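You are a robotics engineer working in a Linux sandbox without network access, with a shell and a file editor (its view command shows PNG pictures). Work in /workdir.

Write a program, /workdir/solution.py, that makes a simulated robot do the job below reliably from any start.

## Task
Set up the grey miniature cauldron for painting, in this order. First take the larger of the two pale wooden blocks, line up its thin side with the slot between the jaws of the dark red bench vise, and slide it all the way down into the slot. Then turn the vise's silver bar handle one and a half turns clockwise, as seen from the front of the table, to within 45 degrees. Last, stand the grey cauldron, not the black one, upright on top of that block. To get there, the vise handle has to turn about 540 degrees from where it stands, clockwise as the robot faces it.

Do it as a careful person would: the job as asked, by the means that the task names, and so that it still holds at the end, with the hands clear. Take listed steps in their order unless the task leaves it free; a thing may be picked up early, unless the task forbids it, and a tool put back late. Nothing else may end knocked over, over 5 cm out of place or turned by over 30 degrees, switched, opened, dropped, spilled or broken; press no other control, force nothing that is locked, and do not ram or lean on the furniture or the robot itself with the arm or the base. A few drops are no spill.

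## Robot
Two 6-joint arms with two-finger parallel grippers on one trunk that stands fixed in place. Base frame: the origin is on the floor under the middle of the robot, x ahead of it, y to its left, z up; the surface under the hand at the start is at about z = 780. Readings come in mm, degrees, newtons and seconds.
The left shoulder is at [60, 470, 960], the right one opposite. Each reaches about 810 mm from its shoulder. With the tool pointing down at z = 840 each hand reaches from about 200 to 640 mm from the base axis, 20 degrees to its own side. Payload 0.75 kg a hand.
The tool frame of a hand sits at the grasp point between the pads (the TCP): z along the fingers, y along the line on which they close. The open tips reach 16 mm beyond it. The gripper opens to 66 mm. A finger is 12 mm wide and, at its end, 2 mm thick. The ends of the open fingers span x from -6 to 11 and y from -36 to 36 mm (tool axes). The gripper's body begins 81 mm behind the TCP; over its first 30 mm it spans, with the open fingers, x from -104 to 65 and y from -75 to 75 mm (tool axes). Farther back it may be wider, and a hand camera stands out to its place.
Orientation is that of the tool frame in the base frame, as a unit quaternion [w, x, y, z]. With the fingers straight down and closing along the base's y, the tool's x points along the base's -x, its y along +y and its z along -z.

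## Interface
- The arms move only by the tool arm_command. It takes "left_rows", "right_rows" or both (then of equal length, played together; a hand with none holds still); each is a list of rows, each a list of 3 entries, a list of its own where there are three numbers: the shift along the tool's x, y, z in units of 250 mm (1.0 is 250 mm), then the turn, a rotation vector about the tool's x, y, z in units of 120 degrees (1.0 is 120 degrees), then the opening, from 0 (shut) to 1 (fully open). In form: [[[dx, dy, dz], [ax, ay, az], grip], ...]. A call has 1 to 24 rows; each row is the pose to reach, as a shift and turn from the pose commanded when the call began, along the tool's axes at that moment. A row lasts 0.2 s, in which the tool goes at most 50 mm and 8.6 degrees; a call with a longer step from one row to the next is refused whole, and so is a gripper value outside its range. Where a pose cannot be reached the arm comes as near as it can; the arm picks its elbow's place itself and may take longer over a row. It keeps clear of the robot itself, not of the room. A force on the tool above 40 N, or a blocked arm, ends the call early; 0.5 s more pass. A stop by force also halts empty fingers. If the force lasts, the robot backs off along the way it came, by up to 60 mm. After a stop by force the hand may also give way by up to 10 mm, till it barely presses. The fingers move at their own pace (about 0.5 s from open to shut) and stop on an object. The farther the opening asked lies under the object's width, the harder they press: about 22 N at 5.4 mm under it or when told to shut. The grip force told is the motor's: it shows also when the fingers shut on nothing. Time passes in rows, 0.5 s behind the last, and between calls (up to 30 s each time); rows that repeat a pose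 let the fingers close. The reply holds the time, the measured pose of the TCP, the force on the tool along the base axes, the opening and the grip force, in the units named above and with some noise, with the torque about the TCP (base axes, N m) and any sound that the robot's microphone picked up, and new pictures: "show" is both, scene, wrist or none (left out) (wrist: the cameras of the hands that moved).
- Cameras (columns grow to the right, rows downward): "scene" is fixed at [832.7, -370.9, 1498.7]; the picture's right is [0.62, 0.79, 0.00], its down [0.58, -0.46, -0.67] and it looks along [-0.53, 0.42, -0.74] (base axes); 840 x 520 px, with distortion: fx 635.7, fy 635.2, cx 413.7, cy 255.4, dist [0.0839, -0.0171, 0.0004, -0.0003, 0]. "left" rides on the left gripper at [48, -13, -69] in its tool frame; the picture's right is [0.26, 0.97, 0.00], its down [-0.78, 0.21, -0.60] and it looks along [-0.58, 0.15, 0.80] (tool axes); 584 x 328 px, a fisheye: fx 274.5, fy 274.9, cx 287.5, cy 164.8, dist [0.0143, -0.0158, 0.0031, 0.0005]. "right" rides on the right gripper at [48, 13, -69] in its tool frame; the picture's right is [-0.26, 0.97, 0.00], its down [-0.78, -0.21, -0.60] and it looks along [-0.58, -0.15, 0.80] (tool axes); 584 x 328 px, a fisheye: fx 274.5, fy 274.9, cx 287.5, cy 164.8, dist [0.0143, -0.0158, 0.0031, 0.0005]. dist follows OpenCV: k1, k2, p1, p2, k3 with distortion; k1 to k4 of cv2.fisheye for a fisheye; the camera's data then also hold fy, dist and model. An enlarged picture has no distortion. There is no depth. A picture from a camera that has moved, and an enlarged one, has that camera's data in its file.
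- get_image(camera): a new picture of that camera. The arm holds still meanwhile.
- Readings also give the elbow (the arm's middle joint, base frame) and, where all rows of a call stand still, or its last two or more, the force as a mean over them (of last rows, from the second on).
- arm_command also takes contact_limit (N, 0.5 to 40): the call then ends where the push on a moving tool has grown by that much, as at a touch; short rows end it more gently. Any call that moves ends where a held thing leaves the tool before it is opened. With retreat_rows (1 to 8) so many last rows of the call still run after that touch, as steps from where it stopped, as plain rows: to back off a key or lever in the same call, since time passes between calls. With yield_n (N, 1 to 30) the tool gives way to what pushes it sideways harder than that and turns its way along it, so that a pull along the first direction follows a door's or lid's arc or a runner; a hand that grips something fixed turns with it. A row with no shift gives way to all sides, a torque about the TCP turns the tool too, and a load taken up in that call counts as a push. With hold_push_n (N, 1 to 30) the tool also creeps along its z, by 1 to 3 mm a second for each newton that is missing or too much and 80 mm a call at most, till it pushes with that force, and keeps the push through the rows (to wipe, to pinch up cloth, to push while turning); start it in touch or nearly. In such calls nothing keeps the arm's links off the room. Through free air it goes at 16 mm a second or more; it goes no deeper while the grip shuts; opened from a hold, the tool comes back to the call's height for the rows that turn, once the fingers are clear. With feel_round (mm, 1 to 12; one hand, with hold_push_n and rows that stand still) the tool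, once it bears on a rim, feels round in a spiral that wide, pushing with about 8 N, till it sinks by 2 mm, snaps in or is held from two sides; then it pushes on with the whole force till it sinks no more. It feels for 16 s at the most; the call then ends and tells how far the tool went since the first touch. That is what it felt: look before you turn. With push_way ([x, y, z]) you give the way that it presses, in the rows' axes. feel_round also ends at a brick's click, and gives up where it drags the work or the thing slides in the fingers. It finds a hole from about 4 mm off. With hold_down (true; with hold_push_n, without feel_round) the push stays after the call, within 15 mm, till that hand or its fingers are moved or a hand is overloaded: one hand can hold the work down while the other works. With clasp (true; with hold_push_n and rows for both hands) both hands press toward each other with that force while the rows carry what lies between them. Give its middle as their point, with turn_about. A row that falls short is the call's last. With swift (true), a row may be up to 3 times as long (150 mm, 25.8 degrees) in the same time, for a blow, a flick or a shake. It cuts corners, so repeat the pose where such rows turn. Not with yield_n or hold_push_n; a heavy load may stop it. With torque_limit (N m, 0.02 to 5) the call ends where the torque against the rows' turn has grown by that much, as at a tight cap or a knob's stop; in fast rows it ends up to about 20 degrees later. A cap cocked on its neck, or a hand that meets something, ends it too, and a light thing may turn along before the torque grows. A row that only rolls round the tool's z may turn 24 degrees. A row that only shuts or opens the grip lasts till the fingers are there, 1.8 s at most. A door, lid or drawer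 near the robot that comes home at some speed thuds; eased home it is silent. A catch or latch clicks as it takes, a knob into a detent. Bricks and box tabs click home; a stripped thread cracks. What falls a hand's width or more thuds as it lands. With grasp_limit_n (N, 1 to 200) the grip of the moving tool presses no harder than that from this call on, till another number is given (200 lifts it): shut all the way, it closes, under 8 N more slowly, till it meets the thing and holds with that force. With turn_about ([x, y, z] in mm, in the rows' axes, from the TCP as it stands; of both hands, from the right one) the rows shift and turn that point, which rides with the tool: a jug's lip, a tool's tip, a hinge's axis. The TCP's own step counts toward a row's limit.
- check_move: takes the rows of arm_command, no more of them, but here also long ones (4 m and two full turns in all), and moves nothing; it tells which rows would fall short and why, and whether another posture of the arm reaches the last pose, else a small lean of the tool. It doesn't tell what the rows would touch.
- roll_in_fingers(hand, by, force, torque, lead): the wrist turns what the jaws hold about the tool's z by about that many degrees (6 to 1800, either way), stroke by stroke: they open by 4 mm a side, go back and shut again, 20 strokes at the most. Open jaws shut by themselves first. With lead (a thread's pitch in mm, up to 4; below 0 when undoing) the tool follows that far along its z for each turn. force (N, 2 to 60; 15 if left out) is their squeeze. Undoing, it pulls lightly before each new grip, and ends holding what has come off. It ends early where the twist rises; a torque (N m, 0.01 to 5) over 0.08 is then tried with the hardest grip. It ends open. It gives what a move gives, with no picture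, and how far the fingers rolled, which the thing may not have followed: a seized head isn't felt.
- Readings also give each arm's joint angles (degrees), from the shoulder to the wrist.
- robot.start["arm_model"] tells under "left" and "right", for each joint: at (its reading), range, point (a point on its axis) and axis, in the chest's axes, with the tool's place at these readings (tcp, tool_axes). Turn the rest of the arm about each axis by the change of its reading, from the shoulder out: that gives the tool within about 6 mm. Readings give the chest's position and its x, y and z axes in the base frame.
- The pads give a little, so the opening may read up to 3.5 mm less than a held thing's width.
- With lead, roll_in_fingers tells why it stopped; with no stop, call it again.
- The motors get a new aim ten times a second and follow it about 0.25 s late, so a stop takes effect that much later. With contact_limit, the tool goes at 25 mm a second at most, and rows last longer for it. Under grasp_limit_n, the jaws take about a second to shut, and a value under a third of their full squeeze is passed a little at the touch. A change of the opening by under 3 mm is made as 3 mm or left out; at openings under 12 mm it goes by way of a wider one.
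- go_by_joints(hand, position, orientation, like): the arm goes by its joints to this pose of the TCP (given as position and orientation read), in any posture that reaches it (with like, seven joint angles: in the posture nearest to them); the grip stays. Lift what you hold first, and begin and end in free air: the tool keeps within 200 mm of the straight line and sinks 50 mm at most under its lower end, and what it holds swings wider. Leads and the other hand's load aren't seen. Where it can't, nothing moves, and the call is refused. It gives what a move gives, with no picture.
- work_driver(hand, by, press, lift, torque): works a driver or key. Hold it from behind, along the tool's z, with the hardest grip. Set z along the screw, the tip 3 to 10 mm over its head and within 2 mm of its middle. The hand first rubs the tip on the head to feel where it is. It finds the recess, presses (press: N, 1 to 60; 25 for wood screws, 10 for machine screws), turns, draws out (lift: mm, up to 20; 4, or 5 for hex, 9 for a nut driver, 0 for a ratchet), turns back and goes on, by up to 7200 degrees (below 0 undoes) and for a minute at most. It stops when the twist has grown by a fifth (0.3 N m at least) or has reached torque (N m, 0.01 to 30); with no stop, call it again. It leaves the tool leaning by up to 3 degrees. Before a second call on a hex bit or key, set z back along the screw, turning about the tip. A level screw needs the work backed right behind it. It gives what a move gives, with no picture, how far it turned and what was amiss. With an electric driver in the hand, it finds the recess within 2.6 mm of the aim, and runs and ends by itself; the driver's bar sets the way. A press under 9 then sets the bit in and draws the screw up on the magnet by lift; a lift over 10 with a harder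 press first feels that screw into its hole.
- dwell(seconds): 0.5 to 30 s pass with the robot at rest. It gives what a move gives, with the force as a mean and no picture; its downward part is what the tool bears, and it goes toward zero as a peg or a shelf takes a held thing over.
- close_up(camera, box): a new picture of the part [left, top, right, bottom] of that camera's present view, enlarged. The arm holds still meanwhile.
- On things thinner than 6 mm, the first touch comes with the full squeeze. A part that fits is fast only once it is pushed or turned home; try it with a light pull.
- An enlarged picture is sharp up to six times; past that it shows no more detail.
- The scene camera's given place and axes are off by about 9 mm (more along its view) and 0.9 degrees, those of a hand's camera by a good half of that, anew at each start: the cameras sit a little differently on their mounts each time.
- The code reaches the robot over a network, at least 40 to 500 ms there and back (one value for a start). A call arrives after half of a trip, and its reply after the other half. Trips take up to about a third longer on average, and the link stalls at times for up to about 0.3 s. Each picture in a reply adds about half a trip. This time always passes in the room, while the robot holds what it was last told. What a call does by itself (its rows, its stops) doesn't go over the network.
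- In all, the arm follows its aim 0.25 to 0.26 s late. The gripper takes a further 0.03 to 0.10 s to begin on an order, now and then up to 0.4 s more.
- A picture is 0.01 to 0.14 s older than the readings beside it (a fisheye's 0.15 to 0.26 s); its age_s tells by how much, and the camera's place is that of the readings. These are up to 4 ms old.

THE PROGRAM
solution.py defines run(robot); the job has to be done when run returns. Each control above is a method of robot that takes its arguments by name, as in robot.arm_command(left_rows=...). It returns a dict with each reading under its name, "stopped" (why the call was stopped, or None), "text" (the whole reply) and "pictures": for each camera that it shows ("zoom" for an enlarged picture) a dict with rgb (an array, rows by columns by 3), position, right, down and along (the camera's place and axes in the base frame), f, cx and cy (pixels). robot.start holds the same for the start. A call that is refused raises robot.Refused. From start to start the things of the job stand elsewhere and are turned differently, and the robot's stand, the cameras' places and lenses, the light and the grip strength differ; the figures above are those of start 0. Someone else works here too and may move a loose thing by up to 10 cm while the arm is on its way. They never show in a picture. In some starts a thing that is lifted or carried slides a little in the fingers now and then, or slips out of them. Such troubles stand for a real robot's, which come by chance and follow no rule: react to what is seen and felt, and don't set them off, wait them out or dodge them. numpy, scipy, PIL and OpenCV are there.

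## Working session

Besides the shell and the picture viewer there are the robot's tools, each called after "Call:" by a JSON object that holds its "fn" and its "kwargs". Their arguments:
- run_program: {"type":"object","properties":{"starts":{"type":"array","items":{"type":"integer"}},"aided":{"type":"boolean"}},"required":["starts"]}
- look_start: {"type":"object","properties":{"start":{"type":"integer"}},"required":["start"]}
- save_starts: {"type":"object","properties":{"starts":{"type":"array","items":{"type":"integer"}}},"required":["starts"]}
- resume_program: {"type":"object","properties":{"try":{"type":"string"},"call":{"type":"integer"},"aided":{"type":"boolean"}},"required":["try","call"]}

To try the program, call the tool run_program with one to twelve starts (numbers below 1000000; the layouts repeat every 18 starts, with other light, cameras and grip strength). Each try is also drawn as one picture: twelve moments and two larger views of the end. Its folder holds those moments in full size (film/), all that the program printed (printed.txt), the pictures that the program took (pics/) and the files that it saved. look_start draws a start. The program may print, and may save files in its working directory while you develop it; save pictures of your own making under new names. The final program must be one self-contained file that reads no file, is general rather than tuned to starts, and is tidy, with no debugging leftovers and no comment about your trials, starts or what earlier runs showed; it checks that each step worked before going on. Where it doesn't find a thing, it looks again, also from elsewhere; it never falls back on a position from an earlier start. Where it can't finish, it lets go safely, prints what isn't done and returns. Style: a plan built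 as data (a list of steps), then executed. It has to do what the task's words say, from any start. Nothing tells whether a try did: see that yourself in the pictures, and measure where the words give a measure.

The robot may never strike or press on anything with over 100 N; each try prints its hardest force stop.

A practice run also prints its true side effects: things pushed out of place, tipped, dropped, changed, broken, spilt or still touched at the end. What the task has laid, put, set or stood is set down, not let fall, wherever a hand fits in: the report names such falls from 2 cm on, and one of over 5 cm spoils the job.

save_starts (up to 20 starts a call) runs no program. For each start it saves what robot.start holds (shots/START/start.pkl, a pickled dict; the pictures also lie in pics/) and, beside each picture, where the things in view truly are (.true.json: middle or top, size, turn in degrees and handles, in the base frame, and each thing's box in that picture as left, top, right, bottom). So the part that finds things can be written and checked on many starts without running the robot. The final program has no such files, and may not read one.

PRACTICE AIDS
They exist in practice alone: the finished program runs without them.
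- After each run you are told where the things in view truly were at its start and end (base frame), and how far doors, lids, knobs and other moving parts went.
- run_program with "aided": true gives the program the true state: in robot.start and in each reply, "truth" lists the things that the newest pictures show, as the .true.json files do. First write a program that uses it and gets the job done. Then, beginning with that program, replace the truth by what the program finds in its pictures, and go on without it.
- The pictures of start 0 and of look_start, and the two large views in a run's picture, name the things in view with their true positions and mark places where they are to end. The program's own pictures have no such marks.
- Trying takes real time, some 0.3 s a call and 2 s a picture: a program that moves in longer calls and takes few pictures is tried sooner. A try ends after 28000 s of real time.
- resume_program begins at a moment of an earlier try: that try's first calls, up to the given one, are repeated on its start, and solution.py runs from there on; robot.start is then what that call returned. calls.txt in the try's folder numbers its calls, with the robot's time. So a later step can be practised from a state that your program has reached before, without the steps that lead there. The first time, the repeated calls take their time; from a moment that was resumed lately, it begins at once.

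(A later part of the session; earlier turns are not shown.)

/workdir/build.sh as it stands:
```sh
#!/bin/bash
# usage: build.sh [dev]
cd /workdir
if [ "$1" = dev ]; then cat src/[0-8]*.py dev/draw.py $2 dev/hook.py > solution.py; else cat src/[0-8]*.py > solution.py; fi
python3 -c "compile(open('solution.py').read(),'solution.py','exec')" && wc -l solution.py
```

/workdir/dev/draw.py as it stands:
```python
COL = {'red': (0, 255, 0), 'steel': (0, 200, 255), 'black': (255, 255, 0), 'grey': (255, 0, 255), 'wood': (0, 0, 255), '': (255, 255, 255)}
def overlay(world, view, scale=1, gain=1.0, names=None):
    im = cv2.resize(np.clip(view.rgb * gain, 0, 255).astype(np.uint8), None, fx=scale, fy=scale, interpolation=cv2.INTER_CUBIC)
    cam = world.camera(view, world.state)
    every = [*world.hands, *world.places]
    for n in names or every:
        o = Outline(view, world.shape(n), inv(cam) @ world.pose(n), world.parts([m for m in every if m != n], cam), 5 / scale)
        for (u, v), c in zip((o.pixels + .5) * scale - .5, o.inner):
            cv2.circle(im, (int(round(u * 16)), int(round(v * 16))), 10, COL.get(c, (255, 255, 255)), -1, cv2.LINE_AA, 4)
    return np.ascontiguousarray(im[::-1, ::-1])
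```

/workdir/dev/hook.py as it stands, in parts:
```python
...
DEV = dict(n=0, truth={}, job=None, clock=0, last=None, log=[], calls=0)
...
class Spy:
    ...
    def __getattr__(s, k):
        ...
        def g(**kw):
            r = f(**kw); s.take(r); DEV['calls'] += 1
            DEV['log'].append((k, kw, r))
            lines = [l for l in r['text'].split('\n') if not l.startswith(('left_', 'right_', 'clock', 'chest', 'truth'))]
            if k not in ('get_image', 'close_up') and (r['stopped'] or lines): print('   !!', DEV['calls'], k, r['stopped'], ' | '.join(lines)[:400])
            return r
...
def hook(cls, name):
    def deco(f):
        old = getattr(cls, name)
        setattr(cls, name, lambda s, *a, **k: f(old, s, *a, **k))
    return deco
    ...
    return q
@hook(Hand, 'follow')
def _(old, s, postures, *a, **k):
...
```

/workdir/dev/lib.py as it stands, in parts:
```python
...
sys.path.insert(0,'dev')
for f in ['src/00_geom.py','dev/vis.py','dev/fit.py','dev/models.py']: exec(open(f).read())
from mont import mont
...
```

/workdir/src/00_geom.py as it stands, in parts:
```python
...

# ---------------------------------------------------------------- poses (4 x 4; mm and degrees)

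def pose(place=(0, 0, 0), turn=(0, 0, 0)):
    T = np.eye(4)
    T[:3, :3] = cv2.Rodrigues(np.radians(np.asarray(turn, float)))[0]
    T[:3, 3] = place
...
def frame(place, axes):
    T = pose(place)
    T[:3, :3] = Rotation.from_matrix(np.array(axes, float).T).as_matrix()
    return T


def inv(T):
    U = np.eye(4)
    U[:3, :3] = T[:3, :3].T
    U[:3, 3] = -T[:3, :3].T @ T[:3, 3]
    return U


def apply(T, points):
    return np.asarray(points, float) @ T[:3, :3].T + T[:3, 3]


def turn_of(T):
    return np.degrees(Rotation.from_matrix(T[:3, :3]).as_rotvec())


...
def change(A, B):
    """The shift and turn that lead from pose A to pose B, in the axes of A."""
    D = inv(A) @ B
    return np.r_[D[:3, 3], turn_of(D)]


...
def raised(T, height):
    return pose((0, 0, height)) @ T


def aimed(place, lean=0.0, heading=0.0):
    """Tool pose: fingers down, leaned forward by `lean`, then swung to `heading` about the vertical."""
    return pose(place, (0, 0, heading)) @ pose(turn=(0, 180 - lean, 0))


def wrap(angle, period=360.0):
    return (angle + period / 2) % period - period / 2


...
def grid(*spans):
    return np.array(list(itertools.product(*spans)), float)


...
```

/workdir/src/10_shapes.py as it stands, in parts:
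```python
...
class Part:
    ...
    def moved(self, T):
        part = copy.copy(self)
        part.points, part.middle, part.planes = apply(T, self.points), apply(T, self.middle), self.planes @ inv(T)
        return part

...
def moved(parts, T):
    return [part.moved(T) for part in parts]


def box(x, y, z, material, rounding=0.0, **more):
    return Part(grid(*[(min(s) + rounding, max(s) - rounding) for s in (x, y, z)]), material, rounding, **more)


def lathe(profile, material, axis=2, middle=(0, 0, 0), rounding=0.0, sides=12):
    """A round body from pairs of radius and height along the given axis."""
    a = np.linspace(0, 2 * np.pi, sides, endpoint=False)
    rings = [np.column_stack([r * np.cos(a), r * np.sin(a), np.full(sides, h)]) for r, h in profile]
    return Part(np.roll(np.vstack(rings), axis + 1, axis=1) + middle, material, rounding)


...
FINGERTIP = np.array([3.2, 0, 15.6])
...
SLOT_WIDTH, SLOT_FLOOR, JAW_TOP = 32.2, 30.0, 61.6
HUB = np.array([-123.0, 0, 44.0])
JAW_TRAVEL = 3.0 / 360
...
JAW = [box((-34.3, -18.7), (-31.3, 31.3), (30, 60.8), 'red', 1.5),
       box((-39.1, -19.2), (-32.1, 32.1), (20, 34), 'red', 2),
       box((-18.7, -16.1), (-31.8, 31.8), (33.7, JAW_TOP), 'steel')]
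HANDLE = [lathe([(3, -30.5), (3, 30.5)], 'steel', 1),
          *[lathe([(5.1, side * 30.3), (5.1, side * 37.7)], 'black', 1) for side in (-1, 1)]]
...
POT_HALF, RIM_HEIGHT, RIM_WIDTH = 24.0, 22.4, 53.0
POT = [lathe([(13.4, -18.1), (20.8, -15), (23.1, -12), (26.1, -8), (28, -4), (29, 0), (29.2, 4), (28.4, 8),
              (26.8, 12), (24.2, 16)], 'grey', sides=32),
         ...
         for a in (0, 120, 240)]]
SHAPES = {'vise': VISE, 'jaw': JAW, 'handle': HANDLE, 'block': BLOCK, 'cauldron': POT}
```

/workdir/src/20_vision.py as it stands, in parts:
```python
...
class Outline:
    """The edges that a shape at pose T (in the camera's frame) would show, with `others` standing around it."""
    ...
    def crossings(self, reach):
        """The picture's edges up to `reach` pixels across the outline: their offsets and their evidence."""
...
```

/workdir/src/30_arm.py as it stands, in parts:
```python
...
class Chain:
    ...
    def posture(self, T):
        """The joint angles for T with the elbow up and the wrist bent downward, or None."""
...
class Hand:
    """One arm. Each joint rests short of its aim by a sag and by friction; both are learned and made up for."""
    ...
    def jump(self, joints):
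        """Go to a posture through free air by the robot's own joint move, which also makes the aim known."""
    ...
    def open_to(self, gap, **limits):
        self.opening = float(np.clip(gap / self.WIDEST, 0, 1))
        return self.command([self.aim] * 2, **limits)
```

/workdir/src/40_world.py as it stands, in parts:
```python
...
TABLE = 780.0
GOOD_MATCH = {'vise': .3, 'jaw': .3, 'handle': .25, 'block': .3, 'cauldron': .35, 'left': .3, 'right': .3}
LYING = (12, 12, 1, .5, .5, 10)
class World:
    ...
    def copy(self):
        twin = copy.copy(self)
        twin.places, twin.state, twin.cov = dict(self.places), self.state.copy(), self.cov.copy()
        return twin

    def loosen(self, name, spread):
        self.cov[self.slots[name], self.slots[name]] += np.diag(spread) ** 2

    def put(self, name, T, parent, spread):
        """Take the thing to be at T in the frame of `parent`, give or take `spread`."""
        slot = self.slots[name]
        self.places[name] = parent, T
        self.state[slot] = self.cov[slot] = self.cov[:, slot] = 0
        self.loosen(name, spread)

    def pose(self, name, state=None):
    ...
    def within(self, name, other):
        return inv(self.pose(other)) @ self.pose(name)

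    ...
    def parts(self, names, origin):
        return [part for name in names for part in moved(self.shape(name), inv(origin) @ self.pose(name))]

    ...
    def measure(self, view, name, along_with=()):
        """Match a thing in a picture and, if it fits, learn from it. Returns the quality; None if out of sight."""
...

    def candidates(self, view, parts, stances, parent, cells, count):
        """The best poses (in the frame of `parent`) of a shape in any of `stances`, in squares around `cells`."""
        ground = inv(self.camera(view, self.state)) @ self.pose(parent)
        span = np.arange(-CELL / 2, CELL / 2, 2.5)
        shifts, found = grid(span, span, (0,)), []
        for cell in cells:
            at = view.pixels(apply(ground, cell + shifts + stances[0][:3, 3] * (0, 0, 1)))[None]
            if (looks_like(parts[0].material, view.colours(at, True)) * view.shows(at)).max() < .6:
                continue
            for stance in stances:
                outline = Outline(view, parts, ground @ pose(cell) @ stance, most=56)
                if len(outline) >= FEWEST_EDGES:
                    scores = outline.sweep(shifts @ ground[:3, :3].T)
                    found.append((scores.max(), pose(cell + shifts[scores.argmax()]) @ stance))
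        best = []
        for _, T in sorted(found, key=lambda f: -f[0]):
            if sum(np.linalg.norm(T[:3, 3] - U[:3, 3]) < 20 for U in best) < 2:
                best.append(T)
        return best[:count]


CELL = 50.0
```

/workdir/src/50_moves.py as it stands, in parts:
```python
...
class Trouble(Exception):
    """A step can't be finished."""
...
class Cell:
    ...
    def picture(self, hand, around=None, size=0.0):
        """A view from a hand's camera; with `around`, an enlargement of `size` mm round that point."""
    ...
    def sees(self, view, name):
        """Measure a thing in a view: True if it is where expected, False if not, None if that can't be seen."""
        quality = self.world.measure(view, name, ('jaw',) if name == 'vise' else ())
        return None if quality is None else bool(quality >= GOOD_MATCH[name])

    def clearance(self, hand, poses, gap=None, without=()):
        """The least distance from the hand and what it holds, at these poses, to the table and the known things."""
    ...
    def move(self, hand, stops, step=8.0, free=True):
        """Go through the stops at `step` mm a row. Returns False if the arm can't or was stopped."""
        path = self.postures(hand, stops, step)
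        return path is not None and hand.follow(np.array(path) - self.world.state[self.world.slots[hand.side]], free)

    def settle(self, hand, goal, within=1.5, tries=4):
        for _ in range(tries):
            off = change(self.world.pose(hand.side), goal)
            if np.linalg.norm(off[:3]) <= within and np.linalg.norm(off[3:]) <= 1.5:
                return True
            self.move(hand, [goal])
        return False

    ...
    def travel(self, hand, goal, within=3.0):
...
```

```bash
cd /workdir && python3 - <<'EOF'
import re
s=open('src/10_shapes.py').read()
old=s[s.index("POT = [lathe([(13.4"):s.index("SHAPES = {")]
new='''FOOT_RADIUS = 15.6
POT_MARKS = [*[box((-2.5, 2.5), (side * 21, side * 30.8), (14.1, 21.2), 'grey', 1.2) for side in (-1, 1)],
             *[lathe([(1.8, -POT_HALF), (3.8, -15)], 'grey', 2, apply(pose(turn=(0, 0, a)), (FOOT_RADIUS, 0, 0)))
               for a in (0, 120, 240)]]
POT = [lathe([(13.4, -18.1), (20.8, -15), (23.1, -12), (26.1, -8), (28, -4), (29, 0), (29.2, 4), (28.4, 8),
              (26.8, 12), (24.2, 16)], 'grey', sides=32),
       lathe([(22.6, 14), (22.6, 21)], 'grey', sides=24),
       lathe([(24.9, RIM_HEIGHT)], 'grey', rounding=1.6, sides=32),
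       lathe([(19.6, POT_HALF), (19.6, POT_HALF + .2)], 'hollow', sides=32), *POT_MARKS]
'''
s=s.replace(old,new)
open('src/10_shapes.py','w').write(s)

s=open('src/40_world.py').read()
s=s.replace('''    def candidates(self, view''','''    def spin(self, view, name, parts, axis, angles):
        """Turn the belief of a thing about one of its axes, to the angle at which these parts of it show best."""
        camera = self.camera(view, self.state)
        T = inv(camera) @ self.pose(name)
        others = self.parts([n for n in [*self.hands, *self.places] if n != name], camera)
        others += moved([part for part in SHAPES[name] if part not in parts], T)
        scale = view.focal / np.linalg.norm(T[:3, 3])

        def score(angle):
            outline = Outline(view, parts, T @ pose(turn=axis * angle), others, max(2, scale))
            return (outline.crossings(max(2, 1.2 * scale))[1].max(1) - .4).sum() if len(outline) else 0

        parent, rest = self.places[name]
        self.places[name] = parent, rest @ pose(turn=axis * max(angles, key=score))
        turn = np.r_[0, 0, 0, rest[:3, :3] @ axis * 4]
        self.cov[self.slots[name], self.slots[name]] += np.outer(turn, turn)

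    def candidates(self, view''')
open('src/40_world.py','w').write(s)
s=open('src/00_geom.py').read()
s=s.replace('''# ---------------------------------------------------------------- poses (4 x 4; mm and degrees)
''','''# ---------------------------------------------------------------- poses (4 x 4; mm and degrees)

X, Y, Z = np.eye(3)

''')
open('src/00_geom.py','w').write(s)
s=open('dev/hook.py').read()
s=s.replace("if not l.startswith(('left_', 'right_', 'clock', 'chest', 'truth'))]","if l.strip() and 'joints allow' not in l and not l.startswith(('left_', 'right_', 'clock', 'chest', 'truth'))]")
s=s.replace('''@hook(Hand, 'follow')''','''@hook(World, 'spin')
def _(old, s, view, name, *a):
    before = s.pose(name); r = old(s, view, name, *a)
    print('     spin', name, change(before, s.pose(name))[3:], r); return r
@hook(Hand, 'follow')''')
open('dev/hook.py','w').write(s)
EOF
cat > src/60_job.py <<'EOF'
# ---------------------------------------------------------------- the job

def with_tip_at(place, lean, heading=0.0, tip=FINGERTIP):
    return aimed(place, lean, heading) @ pose(-np.asarray(tip))


def pushing(angle):
    """The shut fingers in the plane of the bar, at this angle clockwise from the top, in the vise's frame."""
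    return with_tip_at(apply(pose(HUB, X * angle), Z * 26), np.interp(angle, (0, 100), (58, 36)), 0, FINGERTIP - 7 * Z)


BLOCK_TURNS = [pose(turn=X * a) @ pose(turn=Z * b) for a in (0, 90, 180, 270) for b in (0, 180)]
SEATED = pose((2, 0, SLOT_FLOOR + 20))
STANCES = {'block': [pose(Z * 20, Z * yaw) for yaw in range(-90, 90, 15)],
           'cauldron': [pose(Z * POT_HALF)]}
GRASPS = {'block': [S @ with_tip_at((5, 0, 10), lean) for S in BLOCK_TURNS for lean in (40, 45, 50, 55, 60)],
          'cauldron': [with_tip_at(Z * RIM_HEIGHT, lean, heading + half, (2.7, 0, 8.5))
                       for lean in (35, 45, 52) for heading in range(40, 141, 20) for half in (0, 180)]}
GOALS = {'block': [SEATED @ S for S in BLOCK_TURNS],
         'cauldron': [pose(Z * (20 + POT_HALF), Z * yaw) @ pose(-X * FOOT_RADIUS / 4) for yaw in range(0, 360, 60)]}
PARENTS = {'block': 'vise', 'cauldron': 'block'}
WIDTHS = {'block': 40, 'cauldron': RIM_WIDTH}


class Job(Cell):
    def __init__(self, robot):
        super().__init__(robot)
        self.worker = self.watcher = None
        self.turned, self.bar = 0.0, None

    def search(self, view, name, stances, parent, cells, spread):
        best = GOOD_MATCH[name], None
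        for T in self.world.candidates(view, SHAPES[name] + (JAW if name == 'vise' else []), stances, parent, cells, 6):
            trial = self.world.copy()
            trial.put(name, T, parent, spread)
            if name == 'vise':
                trial.put('jaw', np.eye(4), 'vise', (.5, .01, .01, .01, .01, .01))
            quality = trial.measure(view, name, ('jaw',) if name == 'vise' else ())
            best = max(best, (quality or 0, trial), key=lambda option: option[0])
        return best

    def find_vise(self):
        for hand in sorted(self.hands.values(), key=lambda h: abs(h.read[1, 3])):
            hand.jump(hand.chain.posture(aimed((350, -130 * hand.chain.hand, 1000), 5)))
        views = {side: self.picture(hand) for side, hand in self.hands.items()}
        for side, view in views.items():
            self.sees(view, side)
        stances = [pose((0, 0, TABLE + dz), (0, 0, yaw)) for yaw in range(-60, 61, 12) for dz in (-15, 15)]
        cells = grid(np.arange(450, 801, CELL), np.arange(-400, 401, CELL), (0,))
        found = [self.search(view, 'vise', stances, 'base', cells, (25, 25, 15, .3, .3, 12)) for view in views.values()]
        world = max(found, key=lambda option: option[0])[1]
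        if world is None:
            raise Trouble('the vise is not to be seen')
        self.world = world
        side = 'right' if world.pose('vise')[1, 3] < 0 else 'left'
        self.worker, self.watcher = self.hands[side], self.hands['left' if side == 'right' else 'right']

    def find(self, name):
        self.travel(self.worker, self.world.pose('vise') @ aimed((-290, -30, 205), 0), 10)
        view = self.picture(self.worker)
        self.sees(view, 'vise')
        cells = grid(np.arange(-325, -99, CELL), np.arange(-200, 201, CELL), (0,))
        quality, world = self.search(view, name, STANCES[name], 'vise', cells, LYING)
        if world is None:
            raise Trouble('the %s is not to be seen' % name)
        self.world = world
        if name == 'cauldron':
            self.orient(self.picture(self.worker, world.pose(name)[:3, 3], 110))

    def orient(self, view):
        if self.sees(view, 'cauldron'):
            self.world.spin(view, 'cauldron', POT_MARKS, Z, range(0, 360, 4))
            return self.sees(view, 'cauldron')
        return False

    def look(self, hand, names, around=None, size=0):
        view = self.picture(hand, around, size)
        return [self.sees(view, name) for name in names]

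    def cost(self, poses, gap, without):
        hand = self.worker
        postures = [hand.chain.posture(T) for T in poses]
        if any(joints is None for joints in postures):
            return np.inf
        room = self.clearance(hand, poses[:1], gap, without)
        return np.inf if room < 0 else max(map(hand.chain.strain, postures)) + (max(0, 8 - room) / 3) ** 2

    def best_goal(self, name, grasp):
        parent = self.world.pose(PARENTS[name])
        costs = [self.cost([parent @ goal @ grasp, parent @ raised(goal, 45) @ grasp], WIDTHS[name], (name,))
                 for goal in GOALS[name]]
        return min(costs), GOALS[name][np.argmin(costs)]

    def best_grasp(self, name):
        costs = []
        for grasp in GRASPS[name]:
            T = self.world.pose(name) @ grasp
            cost = self.cost([T, T @ pose(-45 * Z)], Hand.WIDEST, ())
            costs.append(cost + self.best_goal(name, grasp)[0] if cost < min(costs, default=np.inf) else np.inf)
        print('costs', np.round(costs, 1))
        return GRASPS[name][np.argmin(costs)]

    def take(self, name, grasp):
        hand, world = self.worker, self.world
        self.travel(hand, world.pose(name) @ grasp @ pose((0, 0, -45)))
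        world.loosen(name, (3, 3, 0, 0, 0, 3))
        self.look(hand, ['vise', name])
        self.move(hand, [world.pose(name) @ grasp @ pose((0, 0, -12))])
        self.look(hand, ['vise', name])
        self.move(hand, [world.pose(name) @ grasp], 4)
        self.settle(hand, world.pose(name) @ grasp)
        hand.open_to(0)
        world.put(name, world.within(name, hand.side), hand.side, (3, 2, 3, 3, 5, 3))
        self.held = name
        self.move(hand, [raised(world.pose(hand.side), 20)])
        view = self.picture(hand)
        self.sees(view, 'vise')
        self.orient(view) if name == 'cauldron' else self.sees(view, name)

    def watch(self):
        hand, vise = self.watcher, self.world.pose('vise')
        side = -hand.chain.hand
        self.travel(hand, vise @ aimed((-75, side * 150, 135), 40, -side * 65), 10)

    def examine(self, name, also=()):
        self.world.loosen(name, (2, .5, 2, 1, 4, 1))
        self.look(self.worker, [name, 'vise', *also])
        self.look(self.watcher, ['vise', *also, name], apply(self.world.pose('vise'), (-10, 0, 75)), 170)

    def tool_for(self, goal):
        return goal @ inv(self.world.within(self.held, self.worker.side))

    def lay(self, name, heights, also=()):
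        hand, world, parent = self.worker, self.world, PARENTS[name]
        goal = self.best_goal(name, world.within(hand.side, name))[1]
        self.travel(hand, self.tool_for(world.pose(parent) @ raised(goal, heights[0])))
        self.examine(name, also)
        for height in heights[1:]:
            target = self.tool_for(world.pose(parent) @ raised(goal, height))
            self.move(hand, [target], 4, free=height > 0)
            if height > 0:
                self.settle(hand, target, 1.0)
            self.examine(name, also)
        T = world.within(name, parent)
        T[2, 3] = goal[2, 3]
        world.put(name, T if name == 'cauldron' else pose(T[:3, 3]), parent, (2, 2, .5, 1, 1, 3))
        self.held = None
        hand.open_to(hand.gap + 13)
        self.move(hand, [world.pose(hand.side) @ pose((0, 0, -50))])
        hand.open_to(66)
        self.look(self.worker, ['vise', *also, name])
        self.look(self.watcher, ['vise', *also, name], apply(world.pose('vise'), (-10, 0, 75)), 170)

    def read_bar(self):
        """The bar's angle, clockwise from upright, as seen from in front."""
        hand, world = self.worker, self.world
        hand.opening = 1.0
        self.travel(hand, world.pose('vise') @ aimed((-170, 0, 80), 42), 6)
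        view = self.picture(hand)
        world.put('handle', pose(HUB), 'vise', (.5, .2, .2, 1, .2, .2))
        self.sees(view, 'vise')
        world.spin(view, 'handle', HANDLE, X, range(0, 180, 3))
        if not self.sees(view, 'handle'):
            raise Trouble('the handle is not to be seen')
        return turn_of(world.within('handle', 'vise'))[0] + 90

    def turn_handle(self):
        hand, world = self.worker, self.world
        bar = self.read_bar()
        for _ in range(12):
            begin = wrap(bar - 45, 180) + 45
            push = min(150 - begin, 125, 540 - self.turned)
            if push < 15:
                break
            arc = [world.pose('vise') @ pushing(a) for a in np.linspace(begin - 58, begin + push - 30, int(push / 12) + 4)]
            hand.opening = 0.0
            self.travel(hand, arc[0] @ pose(-35 * Z), 2)
            self.move(hand, arc + [arc[-1]] * 2, 7, free=False)
            self.move(hand, [arc[-1] @ pose(-35 * Z)], 10, free=False)
            world.put('handle', pose(HUB, X * (begin + push - 90)), 'vise', (.5, .2, .2, 1, .2, .2))
            before, bar = bar, self.read_bar()
            self.turned += push / 2 + wrap(bar - before - push / 2, 180)
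            world.places['jaw'] = 'vise', pose(X * JAW_TRAVEL * self.turned)
            print('bar', round(begin), 'push', round(push), 'turned', round(self.turned))


def run(robot):
    job = Job(robot)
    job.find_vise()
    job.watch()
    job.find('block')
    job.find('cauldron')
    job.world.put('handle', pose(HUB), 'vise', (.5, .01, .01, 10, .01, .01))
    job.take('block', job.best_grasp('block'))
    job.lay('block', (50, 37, -3))
    job.turn_handle()
    job.find('cauldron')
    job.take('cauldron', job.best_grasp('cauldron'))
    job.lay('cauldron', (20, 5, -1), ('block',))
EOF
./build.sh dev
```

```text
1079 solution.py
```

Call:
{"fn": "run_program", "kwargs": {"starts": [0], "aided": true}}

```text
start 0: the program crashed; ended at 3 s after 4 calls; force stops 0; side effects: none; picture: runs/009_start0/film.png
truly, at the start (base frame, mm): wooden block middle [410.0, -50.0, 800.0], turned -90.0 degrees; vise jaws top [631.0, -80.0, 810.0], turned -90.0 degrees; vise handle middle [531.0, -80.0, 824.0], turned to 0.0 degrees (shut -1440.0, open 3720.0); miniature cauldron middle [410.0, -170.0, 804.0], turned -90.0 degrees; grey cauldron bail middle [428.0, -170.0, 813.0], turned to -115.0 degrees (shut -115.0, open 115.0); blank card tag middle [525.0, -265.0, 780.0], turned -87.0 degrees; rubber stamp middle [600.0, -250.0, 818.0], turned -85.0 degrees; craft stick middle [559.0, -198.0, 781.0], turned 2.0 degrees; craft stick middle [555.0, -182.0, 781.0], turned 1.0 degrees; craft stick middle [559.0, -166.0, 781.0], turned -1.0 degrees; craft stick middle [555.0, -150.0, 781.0], turned -2.0 degrees; ink pad middle [595.0, -410.0, 788.0], turned -90.0 degrees; vise jaw middle [605.0, -80.0, 824.0], slid to 0.0 (shut 31.0, open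 -12.0); wooden disc middle [538.0, 180.0, 785.0], turned -90.0 degrees; sanding disc middle [736.0, -280.0, 860.0], turned to 0.0 degrees (shut 0.0, open 360.0); short dowel middle [600.0, 112.0, 784.0], turned 2.0 degrees
truly, at the end (base frame, mm): wooden block middle [410.0, -50.0, 800.0], turned -90.0 degrees; vise jaws top [631.0, -80.0, 810.0], turned -90.0 degrees; vise handle middle [531.0, -80.0, 824.0], turned to 0.0 degrees (shut -1440.0, open 3720.0); miniature cauldron middle [410.0, -170.0, 804.0], turned -90.0 degrees; grey cauldron bail middle [428.0, -170.0, 813.0], turned to -115.0 degrees (shut -115.0, open 115.0); wooden disc middle [538.0, 180.0, 785.0], turned -90.0 degrees; craft stick middle [555.0, -150.0, 781.0], turned -2.0 degrees; craft stick middle [555.0, -182.0, 781.0], turned 1.0 degrees; craft stick middle [559.0, -166.0, 781.0], turned -1.0 degrees; craft stick middle [559.0, -198.0, 781.0], turned 2.0 degrees; blank card tag middle [525.0, -265.0, 780.0], turned -87.0 degrees; vise jaw middle [605.0, -80.0, 824.0], slid to 0.0 (shut 31.0, open -12.0); short dowel middle [600.0, 112.0, 784.0], turned 2.0 degrees; short dowel middle [606.0, 92.0, 784.0], turned -1.0 degrees; short dowel middle [612.0, 72.0, 784.0], turned -4.0 degrees; rubber stamp middle [600.0, -250.0, 818.0], turned -85.0 degrees
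truly, parts that move: vise handle turns from -1440 (shut) to 3720 (open) degrees: 0 at the start, 0 to 0 on the way, 0 at the end; grey cauldron bail turns from -115 (shut) to 115 (open) degrees: -115 at the start, -115 to -115 on the way, -115 at the end; vise jaw slides from 31 (shut) to -12 (open) mm: 0 at the start, 0 to 0 on the way, 0 at the end; sanding disc turns from 0 (shut) to 360 (open) degrees: 0 at the start, 0 to 0 on the way, 0 at the end
  pic 1 left call 3 t 2.6
  pic 2 right call 4 t 2.6
     left     0.75 by [ 3.5  2.5 -2.5 -0.4 -0.1  0.4]
     right    0.83 by [-0.7  0.5  2.8 -0.1  0.1  0.2]
     vise     None by [0. 0. 0. 0. 0. 0.] at [ 712.5 -160.   795. ] 60.0
     vise     None by [0. 0. 0. 0. 0. 0.] at [ 677.5 -207.5  765. ] -60.0
     vise     None by [0. 0. 0. 0. 0. 0.] at [ 717.5 -132.5  795. ] 48.0
     vise     None by [0. 0. 0. 0. 0. 0.] at [ 722.5 -197.5  795. ] 36.0
     vise     None by [0. 0. 0. 0. 0. 0.] at [ 715. -220.  765.] 48.0
     vise     None by [0. 0. 0. 0. 0. 0.] at [ 705.  -212.5  765. ] -48.0
     vise     0.18 by [0. 0. 0. 0. 0. 0.] at [645. -70. 765.] 0.0
     vise     0.23 by [0. 0. 0. 0. 0. 0.] at [637.5 -62.5 765. ] 12.0
     vise     0.10 by [0. 0. 0. 0. 0. 0.] at [595.  -82.5 795. ] 36.0
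     vise     0.15 by [0. 0. 0. 0. 0. 0.] at [597.5 -70.  795. ] 0.0
     vise     0.11 by [0. 0. 0. 0. 0. 0.] at [625.  -67.5 765. ] 60.0
     vise     0.21 by [0. 0. 0. 0. 0. 0.] at [690. -65. 765.] 0.0
END 2.6 cpu 4.3
Traceback (most recent call last):
  File "solution.py", line 1076, in run
    try: _run(Spy(robot))
         ~~~~^^^^^^^^^^^^
  File "solution.py", line 981, in run
    job.find_vise()
    ~~~~~~~~~~~~~^^
  File "solution.py", line 845, in find_vise
    raise Trouble('the vise is not to be seen')
<run_path>.Trouble: the vise is not to be seen
```

```bash
cd /workdir && cat > dev/c1.py <<'EOF'
def run(robot):
    job = Job(robot)
    for hand in sorted(job.hands.values(), key=lambda h: abs(h.read[1, 3])):
        hand.jump(hand.chain.posture(aimed((350, -130 * hand.chain.hand, 1000), 5)))
    views = {side: job.picture(hand) for side, hand in job.hands.items()}
    V = pose(np.array(DEV['truth']['vise jaws']['top']) - [0, 0, 30])
    hand = job.hands['right' if V[1, 3] < 0 else 'left']
    other = job.hands['left' if V[1, 3] < 0 else 'right']
    job.picture(hand, apply(V, (-35, 0, 30)), 300)
    other.jump(other.chain.posture(aimed((350, -330 * other.chain.hand, 1000), 5)))
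    hand.jump(hand.chain.posture(V @ aimed((-290, -30, 205), 0)))
    job.picture(hand)
    job.picture(hand, apply(V, (-221, -90, 24)), 150)
EOF
./build.sh dev dev/c1.py
```

```text
1092 solution.py
```

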